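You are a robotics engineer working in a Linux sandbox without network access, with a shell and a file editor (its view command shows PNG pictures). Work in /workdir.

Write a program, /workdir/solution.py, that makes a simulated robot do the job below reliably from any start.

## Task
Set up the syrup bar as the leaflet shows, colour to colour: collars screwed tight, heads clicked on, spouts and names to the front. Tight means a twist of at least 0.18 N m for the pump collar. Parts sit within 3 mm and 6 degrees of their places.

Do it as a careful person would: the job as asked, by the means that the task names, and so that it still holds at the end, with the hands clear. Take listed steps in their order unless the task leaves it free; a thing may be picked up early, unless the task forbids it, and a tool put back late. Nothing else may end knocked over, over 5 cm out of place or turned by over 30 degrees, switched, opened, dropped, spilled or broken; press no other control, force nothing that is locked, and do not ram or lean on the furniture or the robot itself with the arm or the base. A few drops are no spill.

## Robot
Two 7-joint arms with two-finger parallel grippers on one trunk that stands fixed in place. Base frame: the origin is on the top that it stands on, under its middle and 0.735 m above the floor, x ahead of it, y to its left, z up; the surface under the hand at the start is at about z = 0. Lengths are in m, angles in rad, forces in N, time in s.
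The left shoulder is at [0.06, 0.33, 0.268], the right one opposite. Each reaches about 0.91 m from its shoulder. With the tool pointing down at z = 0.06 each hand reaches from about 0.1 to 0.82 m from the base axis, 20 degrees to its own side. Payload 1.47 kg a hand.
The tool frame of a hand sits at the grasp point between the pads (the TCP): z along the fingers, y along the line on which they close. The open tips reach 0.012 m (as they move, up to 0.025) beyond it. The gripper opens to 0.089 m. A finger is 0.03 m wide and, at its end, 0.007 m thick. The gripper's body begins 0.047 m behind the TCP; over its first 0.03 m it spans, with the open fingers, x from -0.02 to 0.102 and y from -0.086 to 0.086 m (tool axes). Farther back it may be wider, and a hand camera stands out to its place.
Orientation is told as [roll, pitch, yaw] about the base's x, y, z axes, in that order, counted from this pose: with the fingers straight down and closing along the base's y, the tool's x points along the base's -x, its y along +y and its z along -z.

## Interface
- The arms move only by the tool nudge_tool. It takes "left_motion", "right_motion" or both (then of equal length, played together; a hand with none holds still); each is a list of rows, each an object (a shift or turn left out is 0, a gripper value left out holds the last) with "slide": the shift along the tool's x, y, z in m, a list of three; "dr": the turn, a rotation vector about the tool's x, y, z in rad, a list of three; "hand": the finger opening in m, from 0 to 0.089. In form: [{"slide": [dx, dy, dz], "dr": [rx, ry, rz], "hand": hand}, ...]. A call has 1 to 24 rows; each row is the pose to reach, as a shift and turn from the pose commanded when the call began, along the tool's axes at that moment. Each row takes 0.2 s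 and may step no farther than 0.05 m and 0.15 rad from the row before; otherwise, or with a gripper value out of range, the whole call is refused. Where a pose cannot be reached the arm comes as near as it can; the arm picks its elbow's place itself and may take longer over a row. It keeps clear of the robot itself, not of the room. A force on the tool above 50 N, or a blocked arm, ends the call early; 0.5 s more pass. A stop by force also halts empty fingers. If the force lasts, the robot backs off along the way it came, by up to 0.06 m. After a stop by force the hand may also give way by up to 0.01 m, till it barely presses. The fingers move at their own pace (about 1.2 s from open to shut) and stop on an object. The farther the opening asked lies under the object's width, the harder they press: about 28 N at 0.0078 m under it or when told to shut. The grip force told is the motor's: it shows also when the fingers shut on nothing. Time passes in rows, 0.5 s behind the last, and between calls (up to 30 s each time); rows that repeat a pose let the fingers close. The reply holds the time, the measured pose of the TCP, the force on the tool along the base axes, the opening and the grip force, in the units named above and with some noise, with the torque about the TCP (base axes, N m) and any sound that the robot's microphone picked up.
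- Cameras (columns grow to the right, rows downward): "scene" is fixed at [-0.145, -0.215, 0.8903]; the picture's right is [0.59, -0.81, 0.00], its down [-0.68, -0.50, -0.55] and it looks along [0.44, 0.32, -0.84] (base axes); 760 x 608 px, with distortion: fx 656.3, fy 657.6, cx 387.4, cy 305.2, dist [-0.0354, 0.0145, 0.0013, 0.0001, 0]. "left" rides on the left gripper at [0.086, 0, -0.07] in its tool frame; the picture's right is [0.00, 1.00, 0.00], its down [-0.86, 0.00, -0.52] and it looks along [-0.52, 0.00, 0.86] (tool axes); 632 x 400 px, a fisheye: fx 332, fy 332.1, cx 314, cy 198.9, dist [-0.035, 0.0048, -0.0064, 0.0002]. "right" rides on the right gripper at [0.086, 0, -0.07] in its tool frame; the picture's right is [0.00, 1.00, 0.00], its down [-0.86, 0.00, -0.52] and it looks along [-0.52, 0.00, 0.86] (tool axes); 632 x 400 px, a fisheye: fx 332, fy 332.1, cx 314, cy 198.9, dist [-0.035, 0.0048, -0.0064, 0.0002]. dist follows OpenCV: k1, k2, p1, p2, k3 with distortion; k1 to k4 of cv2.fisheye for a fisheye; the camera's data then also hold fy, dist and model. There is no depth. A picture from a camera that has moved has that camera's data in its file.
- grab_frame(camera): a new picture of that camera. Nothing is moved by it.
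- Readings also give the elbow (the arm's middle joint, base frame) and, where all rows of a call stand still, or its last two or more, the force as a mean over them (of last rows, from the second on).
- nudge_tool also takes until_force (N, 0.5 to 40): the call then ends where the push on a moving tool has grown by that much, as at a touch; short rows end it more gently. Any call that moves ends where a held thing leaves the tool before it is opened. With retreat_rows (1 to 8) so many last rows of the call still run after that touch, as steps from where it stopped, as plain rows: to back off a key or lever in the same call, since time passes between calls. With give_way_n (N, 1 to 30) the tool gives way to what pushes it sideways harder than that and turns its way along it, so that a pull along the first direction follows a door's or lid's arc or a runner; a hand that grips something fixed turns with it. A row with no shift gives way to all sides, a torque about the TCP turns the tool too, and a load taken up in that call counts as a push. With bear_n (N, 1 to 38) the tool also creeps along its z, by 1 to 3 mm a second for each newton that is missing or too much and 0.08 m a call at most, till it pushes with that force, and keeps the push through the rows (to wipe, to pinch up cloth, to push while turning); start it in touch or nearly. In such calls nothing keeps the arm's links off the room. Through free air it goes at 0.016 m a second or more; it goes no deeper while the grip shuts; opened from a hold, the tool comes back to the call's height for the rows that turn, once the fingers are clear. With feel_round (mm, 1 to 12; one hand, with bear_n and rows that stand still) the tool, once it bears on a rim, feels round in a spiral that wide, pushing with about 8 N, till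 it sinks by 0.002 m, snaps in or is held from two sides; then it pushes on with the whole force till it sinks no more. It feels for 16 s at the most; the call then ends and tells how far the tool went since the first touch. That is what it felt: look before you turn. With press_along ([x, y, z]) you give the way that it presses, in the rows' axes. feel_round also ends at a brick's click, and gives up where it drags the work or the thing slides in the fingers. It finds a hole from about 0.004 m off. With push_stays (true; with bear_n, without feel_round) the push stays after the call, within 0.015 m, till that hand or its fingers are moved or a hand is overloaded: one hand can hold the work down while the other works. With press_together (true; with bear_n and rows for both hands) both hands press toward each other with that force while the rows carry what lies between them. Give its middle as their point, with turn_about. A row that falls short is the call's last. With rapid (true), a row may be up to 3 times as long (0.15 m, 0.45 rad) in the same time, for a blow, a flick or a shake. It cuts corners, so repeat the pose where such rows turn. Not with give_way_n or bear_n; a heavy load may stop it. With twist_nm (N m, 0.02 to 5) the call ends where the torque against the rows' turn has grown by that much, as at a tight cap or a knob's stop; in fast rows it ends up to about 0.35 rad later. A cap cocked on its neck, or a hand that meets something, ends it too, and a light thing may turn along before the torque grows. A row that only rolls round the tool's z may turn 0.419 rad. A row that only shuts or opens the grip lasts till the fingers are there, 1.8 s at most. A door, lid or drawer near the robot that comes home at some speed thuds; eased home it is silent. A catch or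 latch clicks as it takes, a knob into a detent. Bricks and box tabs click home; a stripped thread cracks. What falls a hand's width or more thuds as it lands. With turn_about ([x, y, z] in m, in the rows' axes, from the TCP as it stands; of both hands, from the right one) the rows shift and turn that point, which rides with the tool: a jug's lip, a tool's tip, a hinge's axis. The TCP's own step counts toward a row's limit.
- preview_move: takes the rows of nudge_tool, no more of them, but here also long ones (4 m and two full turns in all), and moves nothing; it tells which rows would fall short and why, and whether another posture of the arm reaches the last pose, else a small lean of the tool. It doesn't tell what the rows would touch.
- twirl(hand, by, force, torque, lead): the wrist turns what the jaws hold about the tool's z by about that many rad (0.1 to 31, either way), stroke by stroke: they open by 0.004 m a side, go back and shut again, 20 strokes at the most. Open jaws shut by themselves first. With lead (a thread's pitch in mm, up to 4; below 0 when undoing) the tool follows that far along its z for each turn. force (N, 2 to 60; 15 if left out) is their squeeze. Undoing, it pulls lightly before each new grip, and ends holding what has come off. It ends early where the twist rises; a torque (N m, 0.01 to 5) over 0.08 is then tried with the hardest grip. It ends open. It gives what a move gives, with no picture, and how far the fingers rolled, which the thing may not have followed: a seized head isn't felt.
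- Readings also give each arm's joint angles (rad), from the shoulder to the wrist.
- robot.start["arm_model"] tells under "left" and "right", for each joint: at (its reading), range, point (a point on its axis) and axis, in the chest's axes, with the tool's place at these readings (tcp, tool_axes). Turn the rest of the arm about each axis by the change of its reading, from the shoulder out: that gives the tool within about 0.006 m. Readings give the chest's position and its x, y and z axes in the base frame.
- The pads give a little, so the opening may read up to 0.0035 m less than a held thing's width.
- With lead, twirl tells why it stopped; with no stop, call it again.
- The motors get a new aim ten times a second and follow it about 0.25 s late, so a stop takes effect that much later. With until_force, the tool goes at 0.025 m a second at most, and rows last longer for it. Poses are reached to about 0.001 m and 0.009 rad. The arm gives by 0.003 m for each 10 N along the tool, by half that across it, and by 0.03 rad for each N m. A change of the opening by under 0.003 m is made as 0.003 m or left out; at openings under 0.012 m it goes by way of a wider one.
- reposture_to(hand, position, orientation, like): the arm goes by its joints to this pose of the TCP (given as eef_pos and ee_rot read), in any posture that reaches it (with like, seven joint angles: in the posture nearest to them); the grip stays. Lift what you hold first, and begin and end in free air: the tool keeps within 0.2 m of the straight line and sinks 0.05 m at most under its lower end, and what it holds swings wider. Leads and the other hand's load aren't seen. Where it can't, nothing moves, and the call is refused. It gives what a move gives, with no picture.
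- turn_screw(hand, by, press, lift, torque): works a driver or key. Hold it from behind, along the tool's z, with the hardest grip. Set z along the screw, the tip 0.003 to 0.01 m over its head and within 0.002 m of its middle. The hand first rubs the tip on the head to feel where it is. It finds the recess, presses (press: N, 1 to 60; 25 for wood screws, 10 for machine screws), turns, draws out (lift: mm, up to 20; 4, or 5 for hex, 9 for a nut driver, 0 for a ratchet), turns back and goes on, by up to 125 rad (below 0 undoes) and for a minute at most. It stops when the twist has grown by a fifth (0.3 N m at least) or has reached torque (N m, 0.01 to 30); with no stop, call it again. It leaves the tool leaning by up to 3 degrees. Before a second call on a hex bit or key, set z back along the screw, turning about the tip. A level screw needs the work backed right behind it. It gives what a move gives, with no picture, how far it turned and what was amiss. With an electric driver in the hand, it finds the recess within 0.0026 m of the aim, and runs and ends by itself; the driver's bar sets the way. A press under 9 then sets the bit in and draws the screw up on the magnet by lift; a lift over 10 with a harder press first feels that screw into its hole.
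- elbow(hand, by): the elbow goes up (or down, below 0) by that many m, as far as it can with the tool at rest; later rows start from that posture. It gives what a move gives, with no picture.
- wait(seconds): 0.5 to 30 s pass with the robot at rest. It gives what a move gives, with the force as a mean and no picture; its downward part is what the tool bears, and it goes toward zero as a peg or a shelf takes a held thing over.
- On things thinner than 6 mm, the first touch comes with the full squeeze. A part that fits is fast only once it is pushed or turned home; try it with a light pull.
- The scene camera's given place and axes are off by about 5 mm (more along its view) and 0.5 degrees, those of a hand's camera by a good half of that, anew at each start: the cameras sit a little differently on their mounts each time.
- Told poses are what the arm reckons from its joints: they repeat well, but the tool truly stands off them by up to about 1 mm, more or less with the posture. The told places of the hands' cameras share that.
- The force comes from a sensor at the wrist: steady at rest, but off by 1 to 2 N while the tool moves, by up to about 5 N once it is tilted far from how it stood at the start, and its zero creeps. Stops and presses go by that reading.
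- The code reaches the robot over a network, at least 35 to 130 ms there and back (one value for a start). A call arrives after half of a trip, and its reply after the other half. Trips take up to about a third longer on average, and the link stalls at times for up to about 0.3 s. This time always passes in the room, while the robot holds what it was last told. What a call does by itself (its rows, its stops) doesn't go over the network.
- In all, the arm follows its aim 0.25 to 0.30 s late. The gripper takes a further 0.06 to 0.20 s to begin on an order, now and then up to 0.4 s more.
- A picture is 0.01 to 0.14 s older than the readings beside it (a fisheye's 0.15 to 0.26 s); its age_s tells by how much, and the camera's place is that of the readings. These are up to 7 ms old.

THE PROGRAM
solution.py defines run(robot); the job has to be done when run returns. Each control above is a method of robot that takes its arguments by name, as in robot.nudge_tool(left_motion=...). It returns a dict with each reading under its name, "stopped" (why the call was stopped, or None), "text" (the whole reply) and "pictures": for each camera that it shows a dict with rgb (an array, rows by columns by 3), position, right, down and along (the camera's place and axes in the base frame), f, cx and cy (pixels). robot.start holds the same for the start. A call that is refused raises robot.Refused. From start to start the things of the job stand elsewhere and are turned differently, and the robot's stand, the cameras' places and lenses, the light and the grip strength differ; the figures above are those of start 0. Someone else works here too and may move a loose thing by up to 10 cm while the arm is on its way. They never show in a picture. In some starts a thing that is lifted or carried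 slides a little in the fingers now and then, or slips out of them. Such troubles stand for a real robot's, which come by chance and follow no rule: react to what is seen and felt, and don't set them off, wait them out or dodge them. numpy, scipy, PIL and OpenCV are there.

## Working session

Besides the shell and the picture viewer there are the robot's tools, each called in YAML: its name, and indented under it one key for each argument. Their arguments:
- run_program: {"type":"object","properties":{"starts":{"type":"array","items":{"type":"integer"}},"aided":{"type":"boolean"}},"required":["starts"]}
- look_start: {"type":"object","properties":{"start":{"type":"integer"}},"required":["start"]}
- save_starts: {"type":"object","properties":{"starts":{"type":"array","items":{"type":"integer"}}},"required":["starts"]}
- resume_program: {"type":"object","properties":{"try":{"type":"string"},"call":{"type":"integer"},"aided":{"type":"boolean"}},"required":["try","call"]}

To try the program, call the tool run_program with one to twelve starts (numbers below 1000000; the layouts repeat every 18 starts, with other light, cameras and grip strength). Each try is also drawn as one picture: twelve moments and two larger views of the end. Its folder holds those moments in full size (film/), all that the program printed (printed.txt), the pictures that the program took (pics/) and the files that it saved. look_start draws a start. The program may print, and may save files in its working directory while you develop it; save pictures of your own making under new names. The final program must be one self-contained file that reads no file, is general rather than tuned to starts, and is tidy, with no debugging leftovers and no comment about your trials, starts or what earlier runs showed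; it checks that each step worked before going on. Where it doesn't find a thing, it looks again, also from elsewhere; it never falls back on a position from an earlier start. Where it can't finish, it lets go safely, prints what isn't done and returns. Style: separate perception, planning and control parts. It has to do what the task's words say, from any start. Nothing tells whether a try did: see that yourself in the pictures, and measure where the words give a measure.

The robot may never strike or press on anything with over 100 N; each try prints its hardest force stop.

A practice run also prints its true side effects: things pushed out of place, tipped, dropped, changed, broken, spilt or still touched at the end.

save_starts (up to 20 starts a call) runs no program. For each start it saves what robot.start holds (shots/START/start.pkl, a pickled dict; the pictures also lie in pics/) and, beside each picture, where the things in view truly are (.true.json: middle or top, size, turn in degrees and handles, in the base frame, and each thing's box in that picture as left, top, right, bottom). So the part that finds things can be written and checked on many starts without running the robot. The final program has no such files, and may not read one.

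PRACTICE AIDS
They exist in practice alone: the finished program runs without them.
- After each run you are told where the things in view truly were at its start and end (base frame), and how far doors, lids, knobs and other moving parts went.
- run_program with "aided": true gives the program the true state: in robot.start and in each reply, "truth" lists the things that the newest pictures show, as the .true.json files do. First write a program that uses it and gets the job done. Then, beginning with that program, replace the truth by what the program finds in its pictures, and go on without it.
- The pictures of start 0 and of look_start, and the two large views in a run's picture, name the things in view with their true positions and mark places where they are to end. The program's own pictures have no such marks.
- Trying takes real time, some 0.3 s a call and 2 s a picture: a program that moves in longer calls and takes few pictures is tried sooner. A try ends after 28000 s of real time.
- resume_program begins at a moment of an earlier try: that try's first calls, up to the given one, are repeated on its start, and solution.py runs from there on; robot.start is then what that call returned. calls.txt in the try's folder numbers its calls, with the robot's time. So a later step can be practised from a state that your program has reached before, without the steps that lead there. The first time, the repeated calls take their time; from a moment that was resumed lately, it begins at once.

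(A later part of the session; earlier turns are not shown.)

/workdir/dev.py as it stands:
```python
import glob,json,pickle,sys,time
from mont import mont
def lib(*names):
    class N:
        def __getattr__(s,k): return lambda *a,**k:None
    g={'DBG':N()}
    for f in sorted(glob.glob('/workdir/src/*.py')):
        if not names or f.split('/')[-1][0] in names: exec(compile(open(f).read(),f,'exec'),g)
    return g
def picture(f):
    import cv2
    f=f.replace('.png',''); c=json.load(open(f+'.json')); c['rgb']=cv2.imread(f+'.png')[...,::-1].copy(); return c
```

```bash
cd /workdir && cat src/h_hands.py
```

```text
# ======================================================================================
# Control: both arms getting about, looking and handling things
# ======================================================================================

# Where the hands look round from: side, the tool's x, y, z, and the direction from it to its camera.
LOOKOUTS = (('left', 0.36, 0.2, 0.4, 0.0), ('right', 0.36, -0.2, 0.4, 0.0), ('left', 0.3, 0.25, 0.38, -1.6),
            ('left', 0.33, 0.33, 0.36, -2.1), ('left', 0.36, 0.45, 0.38, 0.3), ('left', 0.24, 0.42, 0.36, 1.6),
            ('left', 0.3, 0.1, 0.28, -0.6), ('right', 0.3, -0.25, 0.36, -1.3), ('right', 0.25, -0.1, 0.3, 2.8),
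            ('right', 0.3, 0.05, 0.36, 1.4), ('right', 0.33, 0.05, 0.28, 0.2))
# Tries at a seat: mm towards the hand's camera, mm along the closing line, degrees of yaw.
AIMS = np.array([(0, 0, 0), (0, 0, 0), (1.5, 0, 0), (-1.5, 0, 0), (0, 1.5, 2.5), (0, -1.5, -2.5)]) * [0.001, 0.001, np.pi / 180]
GUARD = 9               # N; ends a move that should touch nothing
BOTTLE_WEIGHT = 1.2     # N, at the least
CADDY_RELIEF = 11       # N taken off the caddy's weight to slide it; it is too heavy to be lifted
TWIST = 0.25            # N m; the task asks for 0.18
THREAD_PITCH = 3        # mm


class Hands:
    """The two arms at work in a scene, which they keep up to date."""

    def __init__(self, robot, scene):
        self.robot, self.scene = robot, scene
        self.arms = {side: Arm(robot, side) for side in SIDES}
        self.errand = None      # the side and the tool pose that the last travel was for

    # ---- getting about

    def now(self):
        return {side: arm.joints for side, arm in self.arms.items()}

    def busy(self):
        return next((arm for arm in self.arms.values() if arm.hold), None)

    def travel(self, arm, postures):
        """Goes to the last of the postures, with the other arm clear of all of them."""
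        self.errand = arm.side, tool_at(arm.side, postures[0])
        for each in self.arms.values():
            each.rise()
        paths = plan_travel(arm.side, postures, self.scene.things, arm.riding(), self.now())
        if paths is None:
            raise Trouble(f'the {arm.side} arm has no clear way')
        self.arms[other(arm.side)].follow(paths[0])
        arm.follow(paths[1])

    def sidestep(self, arm, distances):
        tool = plan_sidestep(arm.side, arm.pose, self.scene.things, arm.riding(), self.now()[other(arm.side)], distances)
        DBG.say('sidestep', ((tool - arm.pose)[:3, 3] * 1000).round())  #D
        arm.move(tool, step=0.006, until_force=GUARD)

    def recover(self):
        """Brings the hands up, holding nothing but a part that is still on its way."""
        if self.errand:
            self.scene.snags.append(Thing('snag', *self.errand))
        for arm in self.arms.values():
            arm.rest()
            if arm.hold and arm.hold.part.pose is not None:
                arm.hold = None
            elif arm.hold and not arm.still_holds():
                self.scene.upset.add(arm.hold.part)
                arm.hold = None
            if not arm.hold and arm.is_low():
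                arm.grip(min(arm.gap + 0.015, WIDE_OPEN))
        for _, arm in itertools.product(range(3), self.arms.values()):
            try:
                arm.rise()
            except Trouble:
                self.sidestep(arm, (0.025, 0.05))

    # ---- looking

    def look(self, arm):
        arm.rest()
        reply = self.robot.grab_frame(camera=arm.side)
        DBG.reply(reply)  #D
        return view_from(reply['pictures'][arm.side], arm.side, self.arms)

    def look_from(self, side, x, y, z, bearing, lean=0.0):
        """The view from a high place, in a list that is empty if the hand can't go there."""
        arm, things = self.arms[side], self.scene.things
        for each in self.arms.values():
            each.rise()
        postures, price = Space(side, things, arm.riding()).rate([[tool_down(x, y, z, bearing + np.pi, lean)]])
        if np.isinf(price[0]) or not plan_travel(side, postures[0], things, arm.riding(), self.now()):
            return []
        self.travel(arm, postures[0])
        return [self.look(arm)]

    def survey(self):
        scene = self.scene
        views = [view_from(picture, camera, self.arms) for camera, picture in self.robot.start['pictures'].items()]
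        scene.find_room(views)
        for arm in self.arms.values():
            arm.go(raised(arm.pose, max(0.36 - arm.pose[2, 3], 0.01)))
        for lookout in LOOKOUTS:
            views += self.look_from(*lookout)
            scene.find_room(views)
        views = [view for view in views if view.fisheye]
        scene.survey(views, [arm.mount for arm in self.arms.values()])
        scene.find_room(views)
        DBG.survey(self)  #D

    def look_round(self, part, spot):
        """Close views of a spot from three sides, from high enough to clear the part that may be there."""
        things, fingers, views = self.scene.things, finger_balls(WIDE_OPEN), []
        low = spot[2] + 0.06 + np.ptp(part.corners, axis=0).max() / 2
        places = list(itertools.product((0, 0.06, 0.14), (0, 0.06), (0, -0.5, 0.5)))
        for bearing in np.pi + np.array([-2.1, 0, 2.1]):
            tools = [tool_down(*spot[:2], low + up, bearing + turn + np.pi) @ pose_of((back, 0, 0))
                     for up, back, turn in places]
            ways = sorted(reaches(tools, things, fingers), key=lambda way: way.price + 0.1 * way.choice)
            way = next((way for way in ways if has_room(way, things, fingers, self.now())), None)
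            if way:
                arm = self.arms[way.side]
                self.travel(arm, way.postures)
                arm.grip(WIDE_OPEN)
                arm.go(tools[way.choice], step=0.02, until_force=GUARD)
                views.append(self.look(arm))
        return views

    def search(self):
        """Looks round until nothing is missing, beginning where it was last seen."""
        scene, views = self.scene, []
        held = [arm.hold.part for arm in self.arms.values() if arm.hold]
        lost = [thing for thing in scene.missing() if thing not in held]
        near = next((scene.last_seen[thing][:2, 3] for thing in lost if thing in scene.last_seen), np.zeros(2))
        for lookout in sorted(LOOKOUTS, key=lambda lookout: length(lookout[1:3] - near)):
            if not lost:
                return
            views += self.look_from(*lookout)
            for thing in lost if len(views) > 1 else ():
                if thing not in scene.upset:
                    scene.find(thing, views, RECOGNISED + 0.15 * (len(views) < 5))
                    DBG.found(thing)  #D
            lost = [thing for thing in lost if thing.pose is None]
        if lost and not held:
            self.search_fallen(views)

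    def search_fallen(self, views):
        """Takes a close look at the spots where the views show the colours of missing parts."""
        scene = self.scene
        scene.lose(*scene.gone([thing for thing in scene.loose if thing.pose is not None], views))
        for part in scene.missing() if scene.caddy.pose is not None else ():
            for spot in scene.landing_spots(part, views):
                DBG.say('spot', part, spot.round(3), round(part.score, 2))  #D
                scene.recognise(part, spot, self.look_round(part, spot))
                DBG.found(part)  #D
                if part.pose is not None:
                    scene.upset.add(part)
                    break

    def inspect(self, arm, body, views):
        """Adds a view, and refits what the hand holds and the things that it is about to meet."""
        scene, hold, view = self.scene, arm.hold, self.look(arm)
        views.append(view)
        if hold:
            if not arm.still_holds():
                raise Trouble(f'the {hold.part} has left the fingers')
            if scene.track_held(hold, arm.pose, view) < 0.7 * hold.agreement:
                hold.in_doubt = True
                raise Trouble(f'the {hold.part} seems to have slipped in the fingers')
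        near = [thing for thing in scene.loose if thing.pose is not None and thing not in body
                and not scene.is_seated(thing) and length((thing.pose - arm.pose)[:2, 3]) < 0.25]
        lost = scene.gone(near, [view]) + ([] if not body or scene.refit(body, views) else body)
        if lost:
            scene.lose(*lost)
            raise Trouble('not where it was: ' + names(lost))
        return view

    def show(self, arm):
        """Holds a part out for the other hand's camera, to see from two sides how it lies in the fingers."""
        hold, helper, towards = arm.hold, self.arms[other(arm.side)], MIRROR[arm.side]
        helper.grip(WIDE_OPEN)
        self.look_from(arm.side, 0.28, -0.08 * towards, 0.38, 0.7 * towards, np.clip(upright_lean(hold.in_hand), -0.55, 0.55))
        views = self.look_from(helper.side, 0.28, 0.11 * towards, 0.38, np.pi / 2 * towards, -0.6) + [self.look(arm)]
        self.locate(arm, views)
        hold.agreement = min(self.scene.track_held(hold, arm.pose, views[-1]), 0.85 * hold.agreement)
        hold.in_doubt = False

    def locate(self, arm, views):
        if not arm.still_holds() or not self.scene.locate_held(arm.hold, arm.pose, views):
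            arm.hold.misses += 1
            raise Trouble(f'the {arm.hold.part} is not seen in the fingers')

    # ---- handling

    def take(self, transfer, beside=()):
        """Closes a hand on a thing, looking at it, and at the things beside it, again on the way down."""
        thing, grip, grasp = transfer.thing, transfer.grip, transfer.grasp
        arm, views = self.arms[transfer.pick.side], []
        body = [thing, *beside] if thing in self.scene.loose else []
        if abs(arm.gap - grip.opening) > 0.003:
            arm.rise()
            arm.grip(grip.opening)
        self.travel(arm, transfer.pick.postures)
        sunk = carry(thing.pose, thing.corners)[:, 2].max() - (thing.pose @ grasp)[2, 3] + fingertip(grip.opening)
        for move, height, step, force in ((arm.go, sunk + 0.015, 0.02, GUARD), (arm.move, 0, 0.003, 5)):
            self.inspect(arm, body, views)
            if not reaches([thing.pose @ grasp], self.scene.others(thing), finger_balls(grip.opening), sides=[arm.side]):
                raise Trouble(f'there is no room for the hand at the {thing}')
            move(raised(thing.pose @ grasp, height), step=step, until_force=force)
        self.inspect(arm, body, views)
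        if apart(arm.pose, thing.pose @ grasp) > 0.004:
            raise Trouble(f'the {thing} is not between the fingers')
        arm.grip(grip.squeeze)
        DBG.note('took', thing, arm)  #D
        if abs(arm.gap - grip.width) > 0.003:
            raise Trouble(f'the fingers did not close on the {thing}')
        return arm

    def pick(self, transfer):
        part, arm = transfer.thing, self.take(transfer)
        in_hand = gripped(part.kind, transfer.grip, inverse(arm.pose) @ part.pose, transfer.grasp)
        arm.hold = Hold(part, transfer.grip, in_hand, transfer.put and (transfer.pick.postures, arm.pose))
        self.scene.lose(part)
        arm.go(raised(arm.pose, 0.03), step=0.006)
        if part in self.scene.upset:        # it may lie against or under something
            self.sidestep(arm, (0, 0.03, 0.06, 0.12))
        arm.rise()
        DBG.picked(arm)  #D
        return arm

    def pass_on(self, giver):
        """Hands a part to the other hand, which takes it by another end; returns that arm."""
        scene, hold, part, taker = self.scene, giver.hold, giver.hold.part, self.arms[other(giver.side)]
        meeting = plan_pass(part, hold.grip, hold.in_hand, scene.seat(part), scene.things, giver.side, self.now())
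        if meeting is None:
            hold.misses += 1
            raise Trouble(f'the other hand cannot take the {part} as it is held')
        taker.rise()
        taker.grip(meeting.grip.opening)
        self.travel(giver, meeting.postures[giver.side][:1])
        space = Space(taker.side, scene.things, taker.riding(), giver.joints, giver.riding())
        path = space.path(taker.joints, meeting.postures[taker.side][-1])
        if path is None:
            raise Trouble(f'the {taker.side} arm has no clear way')
        taker.follow(path)
        empty, opening = taker, meeting.grip.opening
        try:
            self.close_in(giver, taker, meeting)
            taker.hold, giver.hold = Hold(part, meeting.grip, inverse(taker.pose) @ giver.pose @ hold.in_hand), None
            taker.hold.in_doubt = True
            empty, opening = giver, hold.grip.opening
        finally:
            empty.grip(opening)
            empty.move(empty.pose @ pose_of((0, 0, -STAND_OFF)), step=0.008)
        return taker

    def close_in(self, giver, taker, meeting):
        """Brings the fingers of one hand round the part in the other, and shuts them."""
        hold, views = giver.hold, [self.look(giver)]
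        for back, step in ((0.045, 0.015), (0, 0.003)):
            views.append(self.look(taker))
            self.locate(giver, views)
            goal = giver.pose @ hold.in_hand @ meeting.grasp
            ours, theirs = hand_balls(meeting.grip, meeting.grasp), hand_balls(hold.grip, inverse(hold.in_hand))
            if length(turn_of(inverse(goal) @ taker.pose)) > 0.5 or gaps_between(ours[:, :3], ours[:, 3], theirs).min() < -0.001:
                raise Trouble(f'the {hold.part} lies otherwise in the fingers than it seemed')
            taker.go(goal @ pose_of((0, 0, -back)), step=step, until_force=6)
        taker.grip(meeting.grip.squeeze)
        DBG.note('passed', hold.part, taker)  #D
        if abs(taker.gap - meeting.grip.width) > 0.003:
            hold.misses += 1
            raise Trouble(f'the other hand did not close on the {hold.part}')

    def put_back(self, arm):
        """Sets the held part down where this hand took it from, or else on a free spot."""
        hold = arm.hold
        way = hold.way_back or plan_set_down(hold.part, hold.in_hand, arm.gap, self.scene.things, arm.side)
        if way is None:
            raise Trouble(f'there is no room to set the {hold.part} down')
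        postures, tool = way
        self.travel(arm, postures)
        arm.go(raised(tool, arm.pose[2, 3] - tool[2, 3]))
        if not arm.move(raised(tool, 0.025), step=0.01, until_force=5):
            arm.move(raised(tool, -0.02), step=0.002, until_force=4)
        arm.release(hold.part)

    def put(self, arm):
        """Sets the held part on its seat, and keeps hold of it."""
        scene, hold, part, views = self.scene, arm.hold, arm.hold.part, []
        grip, supports = GRIPS[part.kind], scene.supports(part)
        if hold.in_doubt:
            self.show(arm)
        way = plan_put(part, hold.in_hand, scene.seat(part), scene.things, arm.side, self.now())
        if way is None:
            hold.misses += 1
            raise Trouble(f'the {part} cannot be brought to its place as it is held')

        def aim_at(forward=0, sideways=0, yaw=0):
            tool = scene.seat(part) @ flat_pose(0, 0, grip.fits[way.choice] + yaw) @ inverse(hold.in_hand)
            return shifted(tool, level_axes(tool)[:, :2] @ (forward, sideways))

        self.travel(arm, way.postures)
        self.inspect(arm, supports, views)
        arm.go(raised(aim_at(), grip.entry + 0.008), step=0.02, until_force=GUARD)
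        for offset in AIMS[:None if hold.misses else 2]:
            view = self.inspect(arm, supports, views[:1])
            if part.kind == 'card':
                scene.fit_slot(part, view)
            if self.lower(arm, aim_at(*offset)):
                part.pose = raised(scene.seat(part) @ flat_pose(0, 0, grip.fits[way.choice]), grip.proud)
                return
        hold.misses, hold.in_doubt = hold.misses + 1, True
        raise Trouble(f'the {part} does not go in')

    def lower(self, arm, aim):
        """One try at a seat; tells whether the held part went in. If not, the hand is above the seat again."""
        part, borne = arm.hold.part, arm.force[2]
        grip = GRIPS[part.kind]
        arm.go(raised(aim, grip.entry + 0.004), step=0.002)
        DBG.note('over', part, arm)  #D
        stopped = grip.entry > 0.04 and arm.move(raised(aim, 0.03), step=0.004, until_force=grip.force)
        stopped = stopped or arm.move(raised(aim, -0.005 - 0.0006 * grip.force), step=0.0015, until_force=grip.force)
        DBG.note(f'down {(arm.pose - aim)[2, 3] * 1000:.1f} {bool(stopped)}', part, arm)  #D
        if stopped and arm.still_holds() and grip.proud + grip.spare <= (arm.pose - aim)[2, 3] < 0.03:
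            arm.feel_down()
            DBG.note(f'felt {(arm.pose - aim)[2, 3] * 1000:.1f}', part, arm)  #D
        if not arm.still_holds():
            raise Trouble(f'the {part} has left the fingers')
        reached = arm.pose
        if stopped and reached[2, 3] - aim[2, 3] < grip.proud + grip.spare:
            return True
        arm.go(raised(reached, aim[2, 3] + grip.entry + 0.008 - reached[2, 3]), step=0.01)
        if part.kind in ('pump', 'collar', 'head') and borne - arm.rest()[2] > BOTTLE_WEIGHT:
            DBG.note('STUCK', part, arm)  #D
            arm.move(reached, step=0.002, until_force=grip.force)       # it is on, and has lifted the bottle
            return True
        return False

    def drag(self, transfer, goal):
        """Takes hold of a thing and slides or turns it to the goal without lifting it."""
        scene, thing = self.scene, transfer.thing
        self.travel(self.arms[transfer.pick.side], np.vstack([transfer.put.postures, transfer.pick.postures]))
        start, arm = thing.pose, self.take(transfer)
        scene.homes.setdefault(thing, thing.pose)
        in_hand = inverse(arm.pose) @ thing.pose
        feel = {'bear_n': CADDY_RELIEF, 'press_along': [0, 0, -1]} if thing is scene.caddy else {'until_force': 15}
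        arm.move(shifted(goal, (thing.pose - start)[:3, 3]) @ inverse(in_hand), step=0.003, **feel)
        thing.pose = levelled(arm.pose @ in_hand, start[2, 3])
        DBG.note(f'dragged {goal[:2, 3].round(3)} {np.degrees(yaw_of(goal)):.0f}', thing, arm)  #D
        arm.release(thing)
        return arm

    def tighten(self, collar, arm):
        """Screws a collar down, with the hand that holds it if that holds it well and can turn there."""
        scene = self.scene
        if arm and (apart(arm.pose @ arm.hold.in_hand, collar.pose) > 0.004
                    or not can_twirl(arm.side, arm.joints, scene.others(collar), self.now()[other(arm.side)])):
            arm.release(collar)
            arm = None
        if arm is None:
            transfer = plan_twirl(collar, scene.things, self.now())
            if transfer is None:
                raise Trouble(f'no hand can turn the {collar}')
            arm = self.take(transfer, scene.supports(collar))
        reply = arm.twirl(by=20, force=20, torque=TWIST, lead=THREAD_PITCH)
        DBG.note(f'twirl {reply["stopped"]} {reply.get("fingers rolled")} {reply.get("heard")}', collar, arm)  #D
        arm.release(collar)
        if 'torque asked' not in str(reply['stopped']):
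            raise Trouble(f'the {collar} did not come tight')
        collar.pose = scene.seat(collar)
        return arm

    def click(self, head):
        """Presses a head home with the shut fingertips."""
        way, home = plan_press(self.scene.seat(head), self.scene.others(head), self.now())
        if way is None:
            raise Trouble(f'no hand can press the {head}')
        arm = self.arms[way.side]
        arm.rise()
        arm.grip(0)
        self.travel(arm, way.postures)
        arm.go(raised(home, 0.016), step=0.01, until_force=GUARD)
        idle = arm.rest()
        arm.move(home, step=0.0015, until_force=4)
        pushed, clicked = np.zeros(3), False
        while not clicked and (arm.force - idle)[2] < 42 and pushed[2] > -0.06:
            step = 0.0002 * (arm.force - idle) * [1, 1, 0] - (0.003 if (arm.force - idle)[2] < 15 else 0.0012) * UP
            reply, above = arm.push(step), arm.pose[2, 3] - home[2, 3]
            pushed += step
            clicked = 'snap' in str(reply.get('heard')) or abs(above) < 0.001 and (arm.force - idle)[2] > 30
            DBG.note(f'press {above * 1000:.1f} {reply.get("heard")}', head, arm, clicked)  #D
            if reply['stopped'] or above < -0.004:
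                break
        arm.push(0.012 * UP - pushed)
        arm.grip(0.07)
        if not clicked:
            raise Trouble(f'the {head} did not click')
        head.pose = self.scene.seat(head)
        return arm
```

```bash
cd /workdir && cat src/i_job.py; cat dbg.py; cat e19.py e21.py; cat x.py; cat build.py
```

```text
# ======================================================================================
# The job
# ======================================================================================

PLACE_TOLERANCE, SPOUT_TOLERANCE = 0.003, np.radians(4)
MOST_TROUBLES = 40


class Job:
    """The leaflet's steps, each checked and tried again where it went wrong."""

    def __init__(self, robot):
        self.scene = Scene()
        self.hands = Hands(robot, self.scene)
        self.done, self.clicked, self.troubles = set(), set(), 0

    def pending(self, kinds=KINDS):
        return [part for kind in kinds for part in self.scene.parts[kind].values()
                if part not in self.done or not self.scene.is_seated(part)]

    def persist(self, step, *arguments, tries=12):
        """Does a step, after each trouble anew; tells whether it was done."""
        self.scene.snags.clear()
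        for _ in range(tries):
            try:
                step(*arguments)
                DBG.snap(self)  #D
                return True
            except Trouble as trouble:
                print(f'Trouble: {trouble}')
                DBG.trouble(self)  #D
                self.troubles += 1
                if self.troubles > MOST_TROUBLES:
                    raise
            with contextlib.suppress(Trouble):
                self.hands.recover()
        return False

    def verify(self, part, view, proud=0.0):
        """Checks that the view shows a part in its place."""
        scene = self.scene
        believed = part.pose
        if not scene.refit([part], [view], ON_ITS_SEAT):
            scene.lose(part)
            raise Trouble(f'the {part} is not seen in its place')
        error = inverse(raised(scene.seat(part), proud)) @ part.pose
        DBG.say(f'verify {(error[:3, 3] * 1000).round(1)} {np.degrees(wrap(yaw_of(error), np.pi / 2)):.1f}', part)  #D
        part.pose = pose_of(believed[:3, 3], part.pose[:3, :3])
        if part.kind == 'bottle':
            scene.refit([part], [view])
        if part.kind == 'head' and abs(yaw_of(error)) > SPOUT_TOLERANCE:
            raise Trouble(f'the spout of the {part} is not to the front')
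        if length(error[:3, 3]) > PLACE_TOLERANCE + proud:
            raise Trouble(f'the {part} does not sit well')

    def fit_head(self, head, arm):
        """Lets go of a head on its stem, or else turns its spout to the front; then clicks it on."""
        scene, hands = self.scene, self.hands
        if arm:
            arm.release(head)
        else:
            goal = pose_of(head.pose[:3, 3], scene.seat(head)[:3, :3])
            transfer = plan_transfer(head, goal, scene.things, hands.now())
            if transfer is None:
                raise Trouble(f'no hand can turn the {head}')
            arm = hands.drag(transfer, goal)
        if head not in self.clicked:
            self.verify(head, hands.look(arm), GRIPS['head'].proud)
            arm = hands.click(head)
            self.clicked.add(head)
        return arm

    def fetch(self, parts):
        """Picks up one of the parts: one that has fallen, or else the handiest."""
        scene, hands = self.scene, self.hands
        found = [part for part in parts if part.pose is not None]
        fallen = [part for part in found if tilt_of(part.pose) > 0.1]
        for plan, group in ((plan_rescue, fallen), (plan_transfer, set(found) - set(fallen)), (plan_rescue, found)):
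            transfers = [plan(part, scene.seat(part), scene.things, hands.now()) for part in found if part in group]
            if any(transfers):
                transfer = min(filter(None, transfers), key=lambda each: (each.thing not in scene.upset, each.price))
                self.done.discard(transfer.thing)
                self.clicked.discard(transfer.thing)
                return hands.pick(transfer)
        for part in found:
            transfer = (part in scene.upset or part.kind not in scene.stands) and plan_haul(part, scene.things, hands.now())
            if transfer:
                hands.put_back(hands.pick(transfer))
                raise Trouble(f'the {part} was hemmed in')
        scene.lose(*parts)
        raise Trouble('out of sight or reach: ' + names(parts))

    def advance(self, kinds):
        """Brings the next part to its place and fastens it."""
        scene, hands = self.scene, self.hands
        arm = hands.busy()
        if arm and arm.hold.misses >= (5 if arm.hold.part.kind in scene.stands else 2):
            hands.put_back(arm)
        hands.search()
        if not any(map(scene.is_seated, scene.loose)):
            self.shift(plan_caddy_slide)
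        arm, pending = hands.busy(), self.pending(kinds)
        if not pending:
            return
        parts = [part for part in pending if part.kind == pending[0].kind]
        if scene.caddy.pose is None or arm and arm.hold.part not in parts:
            if arm:
                hands.put_back(arm)
            raise Trouble('the work so far is not as it was')
        seated = [part for part in parts if scene.is_seated(part) and part.kind in ('collar', 'head')]
        if not arm and not seated:
            arm = self.fetch(parts)
        part = arm.hold.part if arm else seated[0]
        while arm and not arm.hold.grip.fits:
            arm = hands.pass_on(arm)
        if arm:
            hands.put(arm)
        if part.kind == 'collar':
            arm = hands.tighten(part, arm)
        elif part.kind == 'head':
            arm = self.fit_head(part, arm)
        else:
            arm.release(part)
        self.verify(part, hands.look(arm))
        self.done.add(part)

    def assemble(self, kinds):
        while self.pending(kinds):
            if not self.persist(self.advance, kinds):
                raise Trouble('the next part could not be fitted')

    def shift(self, plan):
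        """Slides the caddy or the rack for as long as plan(scene, postures) asks for it."""
        scene, hands = self.scene, self.hands
        for _ in range(3):
            slide = plan(scene, hands.now())
            if not slide:
                return
            if hands.busy():
                hands.put_back(hands.busy())
            else:
                hands.drag(*slide)
                if slide[0].thing is scene.caddy:
                    scene.lose(scene.caddy)
            hands.search()

    def look_over(self):
        """Looks at the whole bar; what is amiss becomes pending again."""
        scene, views = self.scene, []
        x, y, _ = carry(scene.caddy.pose, (0, -0.04, 0))
        for turn, side in itertools.product((0, 0.6, -0.6, 1.4, -1.4, np.pi), SIDES):
            views = views or self.hands.look_from(side, x, y, 0.29, yaw_of(scene.caddy.pose) - np.pi / 2 + turn)
        for view in views:
            scene.lose(*scene.gone([part for part in self.done if part.pose is not None], [view]))
            for head in filter(scene.is_seated, scene.parts['head'].values()):
                scene.refit([head], [view])
                if abs(yaw_of(inverse(scene.caddy.pose) @ head.pose)) > 1.2 * SPOUT_TOLERANCE:
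                    self.done.discard(head)

    def work(self):
        DBG.resume(self)  #D
        self.persist(self.hands.survey, tries=3)
        self.assemble(KINDS[:-1])
        self.persist(self.shift, plan_rack_slide, tries=3)
        try:
            self.assemble(KINDS)
            self.persist(self.look_over, tries=2)
            self.assemble(KINDS)
        finally:
            self.let_go()
            if not self.persist(self.shift, plan_rack_return, tries=3):
                print('Not done: the rack is not back in its place')

    def let_go(self):
        """Ends with the hands empty and clear of everything."""
        for _ in range(3):
            with contextlib.suppress(Trouble):
                self.hands.recover()
                if not self.hands.busy():
                    return
                self.hands.put_back(self.hands.busy())


def run(robot):
    job = Job(robot)
    DBG.job = job  #D
    try:
        job.work()
    except Trouble as trouble:
        print(f'Giving up: {trouble}')
    job.let_go()
    print('Not done: ' + names(job.pending()) if job.pending() else 'The syrup bar is set up.')
    DBG.end()  #D
import pickle, time, traceback
class DBG:
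    job=None; lines=[]; n=0; t=0; truth=[]; events=[]; t0=time.time(); stopped=None; STOP=99
    @classmethod
    def say(c,*a):
        c.lines.append(f'{c.t:5.0f} p{c.n-1:<3d} '+' '.join(map(str,a))); open('log.txt','a').write(c.lines[-1]+'\n')
    @classmethod
    def reply(c,r):
        c.t=r.get('time',c.t)
        if r.get('truth'): c.truth=r['truth']; c.watch()
        odd={k:v for k,v in r.items() if k=='heard' or 'leant' in k or 'reach' in k or 'short' in k}
        if odd or (r.get('stopped') and 'as was asked' not in r['stopped']): c.say('   reply',str(r.get('stopped'))[:150],odd)
    @classmethod
    def picture(c,p,cam,arms):
        q=dict(p); q['rgb']=cv2.imencode('.png',np.ascontiguousarray(p['rgb']))[1]
        j=c.job; st=[(t.kind,t.colour,t.pose) for t in j.scene.things] if j else []
        pickle.dump(dict(n=c.n,cam=cam,pic=q,q={h:a.joints for h,a in arms.items()},gaps={h:a.gap for h,a in arms.items()},tools={h:a.pose for h,a in arms.items()},
            mounts={h:a.mount.copy() for h,a in arms.items()},things=st,truth=c.truth,load={h:(a.hold.part.kind,a.hold.part.colour,a.hold.in_hand) for h,a in arms.items() if a.hold}),open(f'views{c.n//40:02d}.pkl','ab')); c.n+=1
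    @classmethod
    def true_of(c,t,pose):
        out=[]
        for o in c.truth:
            if o['name'].split()[-1]==t.kind and (t.kind in('collar','caddy') or o['name'].startswith(t.colour)):
                mid={'bottle':(0,0,.061),'pump':(0,0,-.032),'collar':(0,0,.009),'head':(0,-.016,.012),'card':(0,0,.023),'caddy':(0,0,.02)}[t.kind]
                out.append(((carry(pose,mid)-o['centre'])*1000,o))
        if not out: return ''
        e,o=min(out,key=lambda e:length(e[0])); s=f" err {e.round(1)} true {o['yaw']} {o['tilt']}"
        for a in c.job.hands.arms.values():
            if a.hold and str(a.hold.part)==str(t): s+=f" inh {(carry(inverse(a.pose),o['centre'])*1000).round(1)}"
        return s
    @classmethod
    def fit(c,body,views,shares,seen,tag='fit'):
        c.say('  ',tag,'; '.join(f'{t} {a:.2f}/{b:.2f}' for t,a,b in zip(body,shares,seen)),(body[0].pose[:3,3]*1000).round(1),f'{np.degrees(yaw_of(body[0].pose)):.1f} {np.degrees(tilt_of(body[0].pose)):.1f}',c.true_of(body[0],body[0].pose))
    @classmethod
    def note(c,what,t,arm,show=True):
        c.say(what if show else '   '+what,t,arm.side[0],(arm.pose[:3,3]*1000).round(1),'F',arm.force,'gap',arm.gap,'q',arm.joints.round(1))
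    @classmethod
    def survey(c,j):
        c.say('survey',[str(t) for t in j.scene.missing()],[(a.mount[:3,3]*1000).round(1) for a in j.arms.values()])
    @classmethod
    def trouble(c,j):
        c.say('TROUBLE',traceback.format_exc().strip().split('\n')[-1]); c.STOP-=1
        if c.STOP<=0: j.troubles=99
    @classmethod
    def found(c,t):
        if t.pose is not None: c.say('found',t,np.round(t.score,2),(t.pose[:3,3]*1000).round(1),f'{np.degrees(tilt_of(t.pose)):.0f}',c.true_of(t,t.pose))
    @classmethod
    def tried(c,*a): pass
    @classmethod
    def picked(c,arm): pass
    last={}; RESUME=None
    @classmethod
    def watch(c):
        held=[str(a.hold.part).split()[-1] for a in c.job.hands.arms.values() if a.hold] if c.job else []
        for o in c.truth:
            seen=c.last.setdefault(o['name'],[]); k=min(seen,key=lambda p:length(np.subtract(p['centre'],o['centre'])),default=None)
            d=9 if k is None else length(np.subtract(k['centre'],o['centre']))
            if o['name']=='pump collar' and len(seen)<3 and d>.01: seen.append(o); continue
            if k is None: seen.append(o); continue
            if d>.004 or abs(o['tilt']-k['tilt'])>4:
                if o['centre'][2]<.07 and o['name'].split()[-1] not in held or o['tilt']>20: c.say('MOVED',o['name'],k['centre'],'->',o['centre'],o['yaw'],o['tilt'])
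                if o['name']=='pump collar': seen.append(o)
                else: seen[:]=[o]
    @classmethod
    def snap(c,j):
        T=j.scene.things
        pickle.dump(dict(poses=[t.pose for t in T],done=[t in j.done for t in T],mounts={h:a.mount for h,a in j.hands.arms.items()}),open(f'snap{c.t:.1f}.pkl','wb'))
    @classmethod
    def resume(c,j):
        if not c.RESUME: return False
        d=pickle.load(open(c.RESUME,'rb'))
        for t,p,k in zip(j.scene.things,d['poses'],d['done']):
            t.pose=p
            if k: j.done.add(t); j.clicked.add(t)
        for h,a in j.hands.arms.items(): a.mount[:]=d['mounts'][h]
        j.hands.survey=lambda:None
        if any(d['done']): globals()['plan_caddy_slide']=lambda *a:None
        return True
    @classmethod
    def end(c): print('done',len(c.job.done),'pictures',c.n,'cpu %.0f'%time.process_time())
np.set_printoptions(suppress=True,linewidth=200)
def toss(arm, rng, target):
    """opens the fingers on the way, as a slip-out would"""
    g=GRIPS[arm.hold.part.kind]; R=arm.pose[:3,:3]
    if rng.random()<.3:
        arm.go(raised(arm.pose,-rng.uniform(0,.12)*(arm.hold.part.kind!='pump')))
        v=UP*.025; w=rng.normal(size=3)*.03
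    else:
        v=unit((target-arm.pose[:3,3])*np.array([1,1,0]))*rng.uniform(.005,.03)+UP*.008; w=unit(rng.normal(size=3))*rng.uniform(0,.11)
    rows=[{'slide':((k*v)@R).tolist(),'dr':(k*w).tolist(),**({'hand':g.opening} if k>=3 else {})} for k in range(1,6)]
    arm.nudge(rows); arm.hold=None; arm.rest()
_want=[]; _toss=set(); _rng=None; MOST_TROUBLES=60
Job.pending=lambda self,kinds=KINDS:[p for p in _want if p not in self.done or not self.scene.is_seated(p)]
Job.persist.__kwdefaults__['tries']=7
def _picked(arm):
    p=arm.hold.part
    if p in _toss:
        _toss.discard(p); h=arm.hold; toss(arm,_rng,DBG.job.scene.caddy.pose[:3,3]); arm.grip(h.grip.squeeze); arm.hold=h; DBG.say('TOSSED',p); raise Trouble(f'tossed {p}')
DBG.picked=_picked
def _work(self):
    global _rng
    _rng=np.random.default_rng(int(self.hands.robot.start['pictures']['left']['rgb'].sum())+SEED); S=self.scene
    self.persist(self.hands.survey,tries=3); cols=list(_rng.permutation(COLOURS)); cards=list(COLOURS)
    for kind in KINDS+('card',):
        if kind!='card' and not cols: continue
        col=cards.pop() if kind=='card' else cols[0]
        _want[:]=[S.parts[k][col] for k in KINDS[:KINDS.index(kind)+1] if kind!='card' or k=='card']; _toss.add(_want[-1])
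        try: self.assemble(KINDS); print('OK',_want[-1])
        except Trouble:
            self.let_go(); print('FAILED',_want[-1])
            if kind!='card': cols.pop(0)
Job.work=_work
from dv import *
import collections
mark=MARKS['card']; D=collections.defaultdict(list); ims=[]
for d in sorted(glob.glob('runs/028*')+glob.glob('runs/023*')):
    for r in runviews(d[5:]):
        if r['cam'] not in SIDES or r['n']<95: continue
        cards=[(c,r['tools'][h]@ih) for h,(k,c,ih) in r['load'].items() if k=='card']+[(c,P) for k,c,P in r['things'] if k=='card' and P is not None and apart(P,r['tools'][r['cam']])<.25]
        if not cards or r['n']%2: continue
        v=rv(r)
        for c,P in cards:
            t=Thing('card',c,P); others=[o for o in v.things if (o.kind,o.colour)!=('card',c)]
            adjust([t],[v],others,ANY_WAY,reaches=(4,3))
            if support(t,[v],others)[0]<.8 or '180' in d: continue
            for k,pose in enumerate([t.pose]+[t.pose@f for f in mark.flips]):
                pts=carry(pose,mark.points); eye=v.pose[:3,3]; px=v.project(pts)
                seen=v.shows(px)&np.all(scenery_for(t,v,others).entries(eye,pts)>.98,axis=1); cos=unit(eye-pts.mean(0))@pose[:3,:3]@mark.normal
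                if seen.mean()>.6 and cos>.3:
                    rgb=v.sample(v.rgb,px[None,seen])[0]; sp=lambda a:np.ptp(np.percentile(a,(12,88),axis=0),axis=0)
                    L=np.log(v.sample(v.rgb,px[None])[0].mean(1)+8).reshape(21,4); hp=(L-cv2.blur(L,(1,7)))[seen.reshape(21,4)]
                    far=length(eye-pts.mean(0))
                    D[c,k==0,far>.2].append((sp(np.log(rgb[:,1]+8)),sp(np.log(rgb.mean(1)+8)),sp(np.log(rgb+30)).max(),sp(hp)))
                    if k==0 and len(ims)<12 and far<.15 and r['n']%10==0: ims.append(draw(v,[t],2,330))
for k in sorted(D):
    a=np.array(D[k]); print(k,len(a),*[np.percentile(a[:,i],(0,5,50,95,100)) for i in range(4)])
mont(ims,'v/a.png',4,False,.8)
import glob,sys
src=''.join(open(f).read() for f in sorted(glob.glob('/workdir/src/*.py')))
if not sys.argv[1:]: src=''.join(l for l in src.splitlines(True) if not l.rstrip().endswith('#D'))
for f in sys.argv[1:]: src+='\n\n'+(open(f).read() if f.endswith('.py') else f+'\n')
open('/workdir/solution.py','w').write(src); compile(src,'solution.py','exec'); print(src.count('\n'),'lines')
```

```bash
cd /workdir && cat uc.py ed.py dv.py mall.sh lg tries.py; ls runs | tail -40; du -sh runs; df -h . | tail -1
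```

```text
"""collect unreachable cases: uc.py run:pic:colour:kind ..."""
from dv import *
import re
def scene_of(r):
    S=Scene()
    for t,u in zip(S.things,r['things']): t.pose=u[2]
    return S
def top(S,p,extra=(),R=.2,px=500):
    im=np.full((px,px,3),235,np.uint8); c=carry(p.pose,p.corners).mean(0)
    f=lambda P:np.round(np.c_[-(P[:,1]-c[1]),-(P[:,0]-c[0])]/R*px/2+px/2).astype(np.int32)
    col={'red':(0,0,220),'green':(0,160,0),'yellow':(0,190,220),'black':(0,0,0)}
    for t in S.things:
        if t.pose is None: continue
        for s in t.solids: cv2.polylines(im,[cv2.convexHull(f(carry(t.pose,s.corners)))],True,(255,0,255) if t is p else col.get(s.paint,(130,110,90)),2 if t is p else 1)
    for b in FEET: cv2.circle(im,tuple(f(b[None,:3])[0].tolist()),int(b[3]/R*px/2),(255,0,0),1)
    cv2.putText(im,f'{p} {(c*1000).round()} {np.degrees(tilt_of(p.pose)):.0f}',(5,15),0,.5,(0,0,0),1); cv2.rectangle(im,(0,0),(px-1,px-1),(0,0,0)); return im
def load_cases(f='cases.pkl'):
    for name,poses,i in pickle.load(open(f,'rb')) if os.path.exists(f) else []:
        S=Scene()
        for t,P in zip(S.things,poses): t.pose=P
        yield name,S,S.things[i]
if __name__=='__main__':
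    C=pickle.load(open('cases.pkl','rb')) if os.path.exists('cases.pkl') else []; ims=[]
    for a in sys.argv[1:]:
        run,n,col,kind=a.split(':'); n=int(n); R={r['n']:r for r in runviews(run)}; S=scene_of(R[n]); p=S.parts[kind][col]
        line=[l for l in open(f'runs/{run}/log.txt') if f' p{n} ' in l and f'found {col} {kind}' in l][0]
        L=open(f'runs/{run}/log.txt').read().split(line)[0]; spot=np.array(re.findall(rf'spot {col} {kind} \[(.*?)\]',L)[-1].split(),float)
        S.recognise(p,spot,[rv(R[k]) for k in (n-2,n-1,n)])
        C.append((a,[t.pose for t in S.things],S.things.index(p))); ims.append(top(S,p))
    pickle.dump(C,open('cases.pkl','wb')); mont(ims,'v/a.png',4,False,.8)
def sub(f,a,b,n=1):
    import glob; f=glob.glob(f'src/{f}_*')[0] if len(f)==1 else f
    s=open(f).read(); assert s.count(a)==n,(f,a,s.count(a)); open(f,'w').write(s.replace(a,b))
def between(f,a,b,new):
    import glob; f=glob.glob(f'src/{f}_*')[0] if len(f)==1 else f
    s=open(f).read(); assert s.count(a)==1,(f,a,s.count(a)); i=s.index(a); j=s.index(b,i+1) if b else len(s); open(f,'w').write(s[:i]+new+s[j:])
from dev import *
import numpy as np, cv2, os
globals().update(lib())
def finger_scene(pic,gap):
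    if pic['model']!='fisheye': return []
    v=View(pic,np.eye(4),[]); c=np.sqrt(1-.5155**2)
    cam=pose_of((.086,0,-.07),np.column_stack([[0,1,0],[-c,0,-.5155],[-.5155,0,c]]))
    T=v.told@inverse(cam); return [(s,T) for s in finger_solids(gap)]
def mk(f,mount=None,gap=.089):
    p=picture(f); v=View(p,np.eye(4) if mount is None else mount,finger_scene(p,gap)); v.name=f.split('/')[-1]; v.raw=p['rgb']; return v
def draw(view,things,scale=3,box=None,reach=3,others=(),fingers=False,gamma=.75):
    im=np.clip(255*(view.raw[...,::-1]/255.)**gamma,0,255).astype(np.uint8); im=cv2.resize(im,None,fx=scale,fy=scale,interpolation=cv2.INTER_CUBIC)
    allp=[]
    for t in things:
        sc=Obstacles(view.robot_solids+[p for o in list(things)+list(others) if o is not t for p in o.placed()])
        o=Outline(t,t.pose,view,sc)
        if not len(o.points): continue
        d,w=o.edges(reach); allp.append(o.pixels)
        for p,n,di,wi in zip(o.pixels,o.normals,d,w):
            a=((p+.5)*scale-.5); cv2.circle(im,tuple((a*8).astype(int)),8,(255,255,0),-1,cv2.LINE_AA,3)
            if wi>.2: b=((p+di*n+.5)*scale-.5); cv2.circle(im,tuple((b*8).astype(int)),8,(255,0,255),-1,cv2.LINE_AA,3)
    if fingers:
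        for s,T in view.robot_solids:
            P,_=Outline.trace(carry(T,s.corners),view.pose[:3,3],.005,8); cv2.polylines(im,[((view.project(P)+.5)*scale).astype(np.int32)],True,(0,255,0),1)
    if box:
        c=np.vstack(allp).mean(0)*scale if allp else (0,0); x=int(np.clip(c[0]-box/2,0,im.shape[1]-box)); y=int(np.clip(c[1]-box/2,0,im.shape[0]-box)); im=im[y:y+box,x:x+box]
    im=im[::-1,::-1].copy() if view.fisheye else im.copy()
    cv2.putText(im,getattr(view,'name',''),(4,14),0,.45,(255,255,255),1); return im
def from_truth(t):
    n=t['name']; col=n.split()[0] if n.split()[0] in COLOURS else None
    kind={'bottle':'bottle','pump':'pump','collar':'collar','head':'head','card':'card','caddy':'caddy'}[n.split()[-1]]
    a=np.radians(t['yaw']); c=np.array(t['centre']); z=t['foot_top_z'][0]+(0.108 if kind=='pump' else 0)
    T=flat_pose(c[0],c[1],a,z)
    if kind=='head': T=T@pose_of((0,.016,0))
    return Thing(kind,col,T)
np.set_printoptions(precision=2,suppress=True,linewidth=200)
def resid(things,views,allt):
    for t in things:
        R=[]
        for v in views:
            o=Outline(t,t.pose,v,scenery_for(t,v,allt))
            if len(o.points)>8:
                d,w=o.edges(2); R.append(np.c_[d,w])
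        if R:
            R=np.vstack(R); w=R[:,1]; print(f'  {str(t):14s} n {len(R):5d} clear {w.mean():.2f} mean {np.average(R[:,0],weights=w+1e-9):+.2f} rms {np.sqrt(np.average(R[:,0]**2,weights=w+1e-9)):.2f}',end=' '); print((t.pose[:3,3]-t.p0[:3,3])*1000,round(np.degrees(wrap(yaw_of(t.pose)-yaw_of(t.p0))),1))
def mshow(m): print('mount',m[:3,3]*1000,np.degrees(turn_of(m)))
def racks(T):
    out=[]
    for kind,k2 in (('pump','rack'),('card','holder')):
        P=np.array([t.pose[:2,3] for t in T if t.kind==kind])
        if len(P)<3: continue
        d=np.linalg.svd(P-P.mean(0))[2][0]; out.append(Thing(k2,None,flat_pose(*P.mean(0),np.arctan2(d[1],d[0]))))
    return out
def startviews(s,cams=('scene','left','right')):
    d=pickle.load(open(f'shots/{s}/start.pkl','rb')); V=[]
    for c in cams:
        v=View(d['pictures'][c],np.eye(4),body_solids({h:d[h+'_joint angles'] for h in SIDES},{h:d[h+'_finger_gap'] for h in SIDES},c)); v.name=f'{s} {c}'; v.raw=d['pictures'][c]['rgb']; V.append(v)
    return V
class A_:
    pass
def logviews(d,mounts=None):
    mounts=mounts or {h:np.eye(4) for h in SIDES}; V=[]
    for i,(c,p,q,g,T) in enumerate(pickle.load(open(d+'/log.pkl','rb'))):
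        v=View(p,mounts.get(c,np.eye(4)),body_solids(q,g,c),Thing('fingertips',pose=T[c]) if c in SIDES and g[c]>.088 else None); v.name=f'{i} {c}'; v.raw=p['rgb']; v.cam=c; v.tools=T; v.q=q; v.gaps=g; V.append(v)
    return V,mounts
def runviews(d):
    """views of a debug run: each with .things (believed before the look), .load, .tools"""
    out=[]
    for name in sorted(glob.glob(sorted(glob.glob(f'runs/{d}*'))[0]+'/views*.pkl')):
        f=open(name,'rb')
        while True:
            try: r=pickle.load(f)
            except EOFError: break
            out.append(r)
    return out
def rv(r):
    p=dict(r['pic']); p['rgb']=cv2.imdecode(p['rgb'],1); c=r['cam']
    v=View(p,r['mounts'].get(c,np.eye(4)).copy(),body_solids(r['q'],r['gaps'],c),Thing('fingertips',pose=r['tools'][c]) if c in SIDES and r['gaps'][c]>.088 else None); v.name=f"p{r['n']} {c}"; v.raw=p['rgb']; v.cam=c
    v.tool=r['tools'].get(c); v.things=[Thing(k,col,P) for k,col,P in r['things']]; v.load=r['load'].get(c); v.r=r
    return v
def thing(v,kind,col=None): return next(t for t in v.things if t.kind==kind and t.colour==col)
cd /workdir; export OMP_NUM_THREADS=1 OPENBLAS_NUM_THREADS=1; (python3 mock.py 0 1 2 3 4 5 6 7 8 > /tmp/a.txt 2>&1 &  python3 mock.py 9 10 11 12 13 14 15 16 17 > /tmp/b.txt 2>&1; wait); cat /tmp/a.txt /tmp/b.txt | grep -v "is set up" | uniq -c
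#!/bin/bash
# lg RUN [from] [to] : condensed log
sed -n "${2:-1},${3:-9999}p" /workdir/runs/$1/log.txt | sed 's/ q \[.*//; s/  */ /g; s/<run_path>.Trouble: //' | cut -c1-170
import glob,re,sys,collections
C=collections.defaultdict(list)
for f in sorted(glob.glob(f'runs/{sys.argv[1]}_*/log.txt')):
    n=collections.defaultdict(list)
    for l in open(f):
        m=re.match(r' *\d+ p(\d+) +down (\S+) \w+ (\w+) (\w+)',l)
        if m: n[m[4],m[3]].append(float(m[2]))
    for (k,c),v in n.items(): C[k].append((len(v),f.split('/')[1],c,v))
for k,v in C.items():
    print(k,dict(collections.Counter(a[0] for a in v)))
    for a in v:
        if a[0]>1 and (k!='card' or sys.argv[2:]): print('   ',*a)
025_start3
025_start4
025_start5
025_start6
025_start7
025_start8
026_start10
026_start11
026_start12
026_start13
026_start14
026_start9
027_start1
027_start12
027_start13
027_start15
027_start3
027_start6
027_start8
027_start9
028_start180
028_start181
028_start182
028_start184
028_start185
028_start187
028_start188
028_start190
028_start191
028_start193
028_start194
028_start197
029_start19
029_start21
029_start24
029_start26
029_start27
029_start30
029_start31
029_start33
6.5G	runs
/dev/vda        252G  8.2G   73G  11% /
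```

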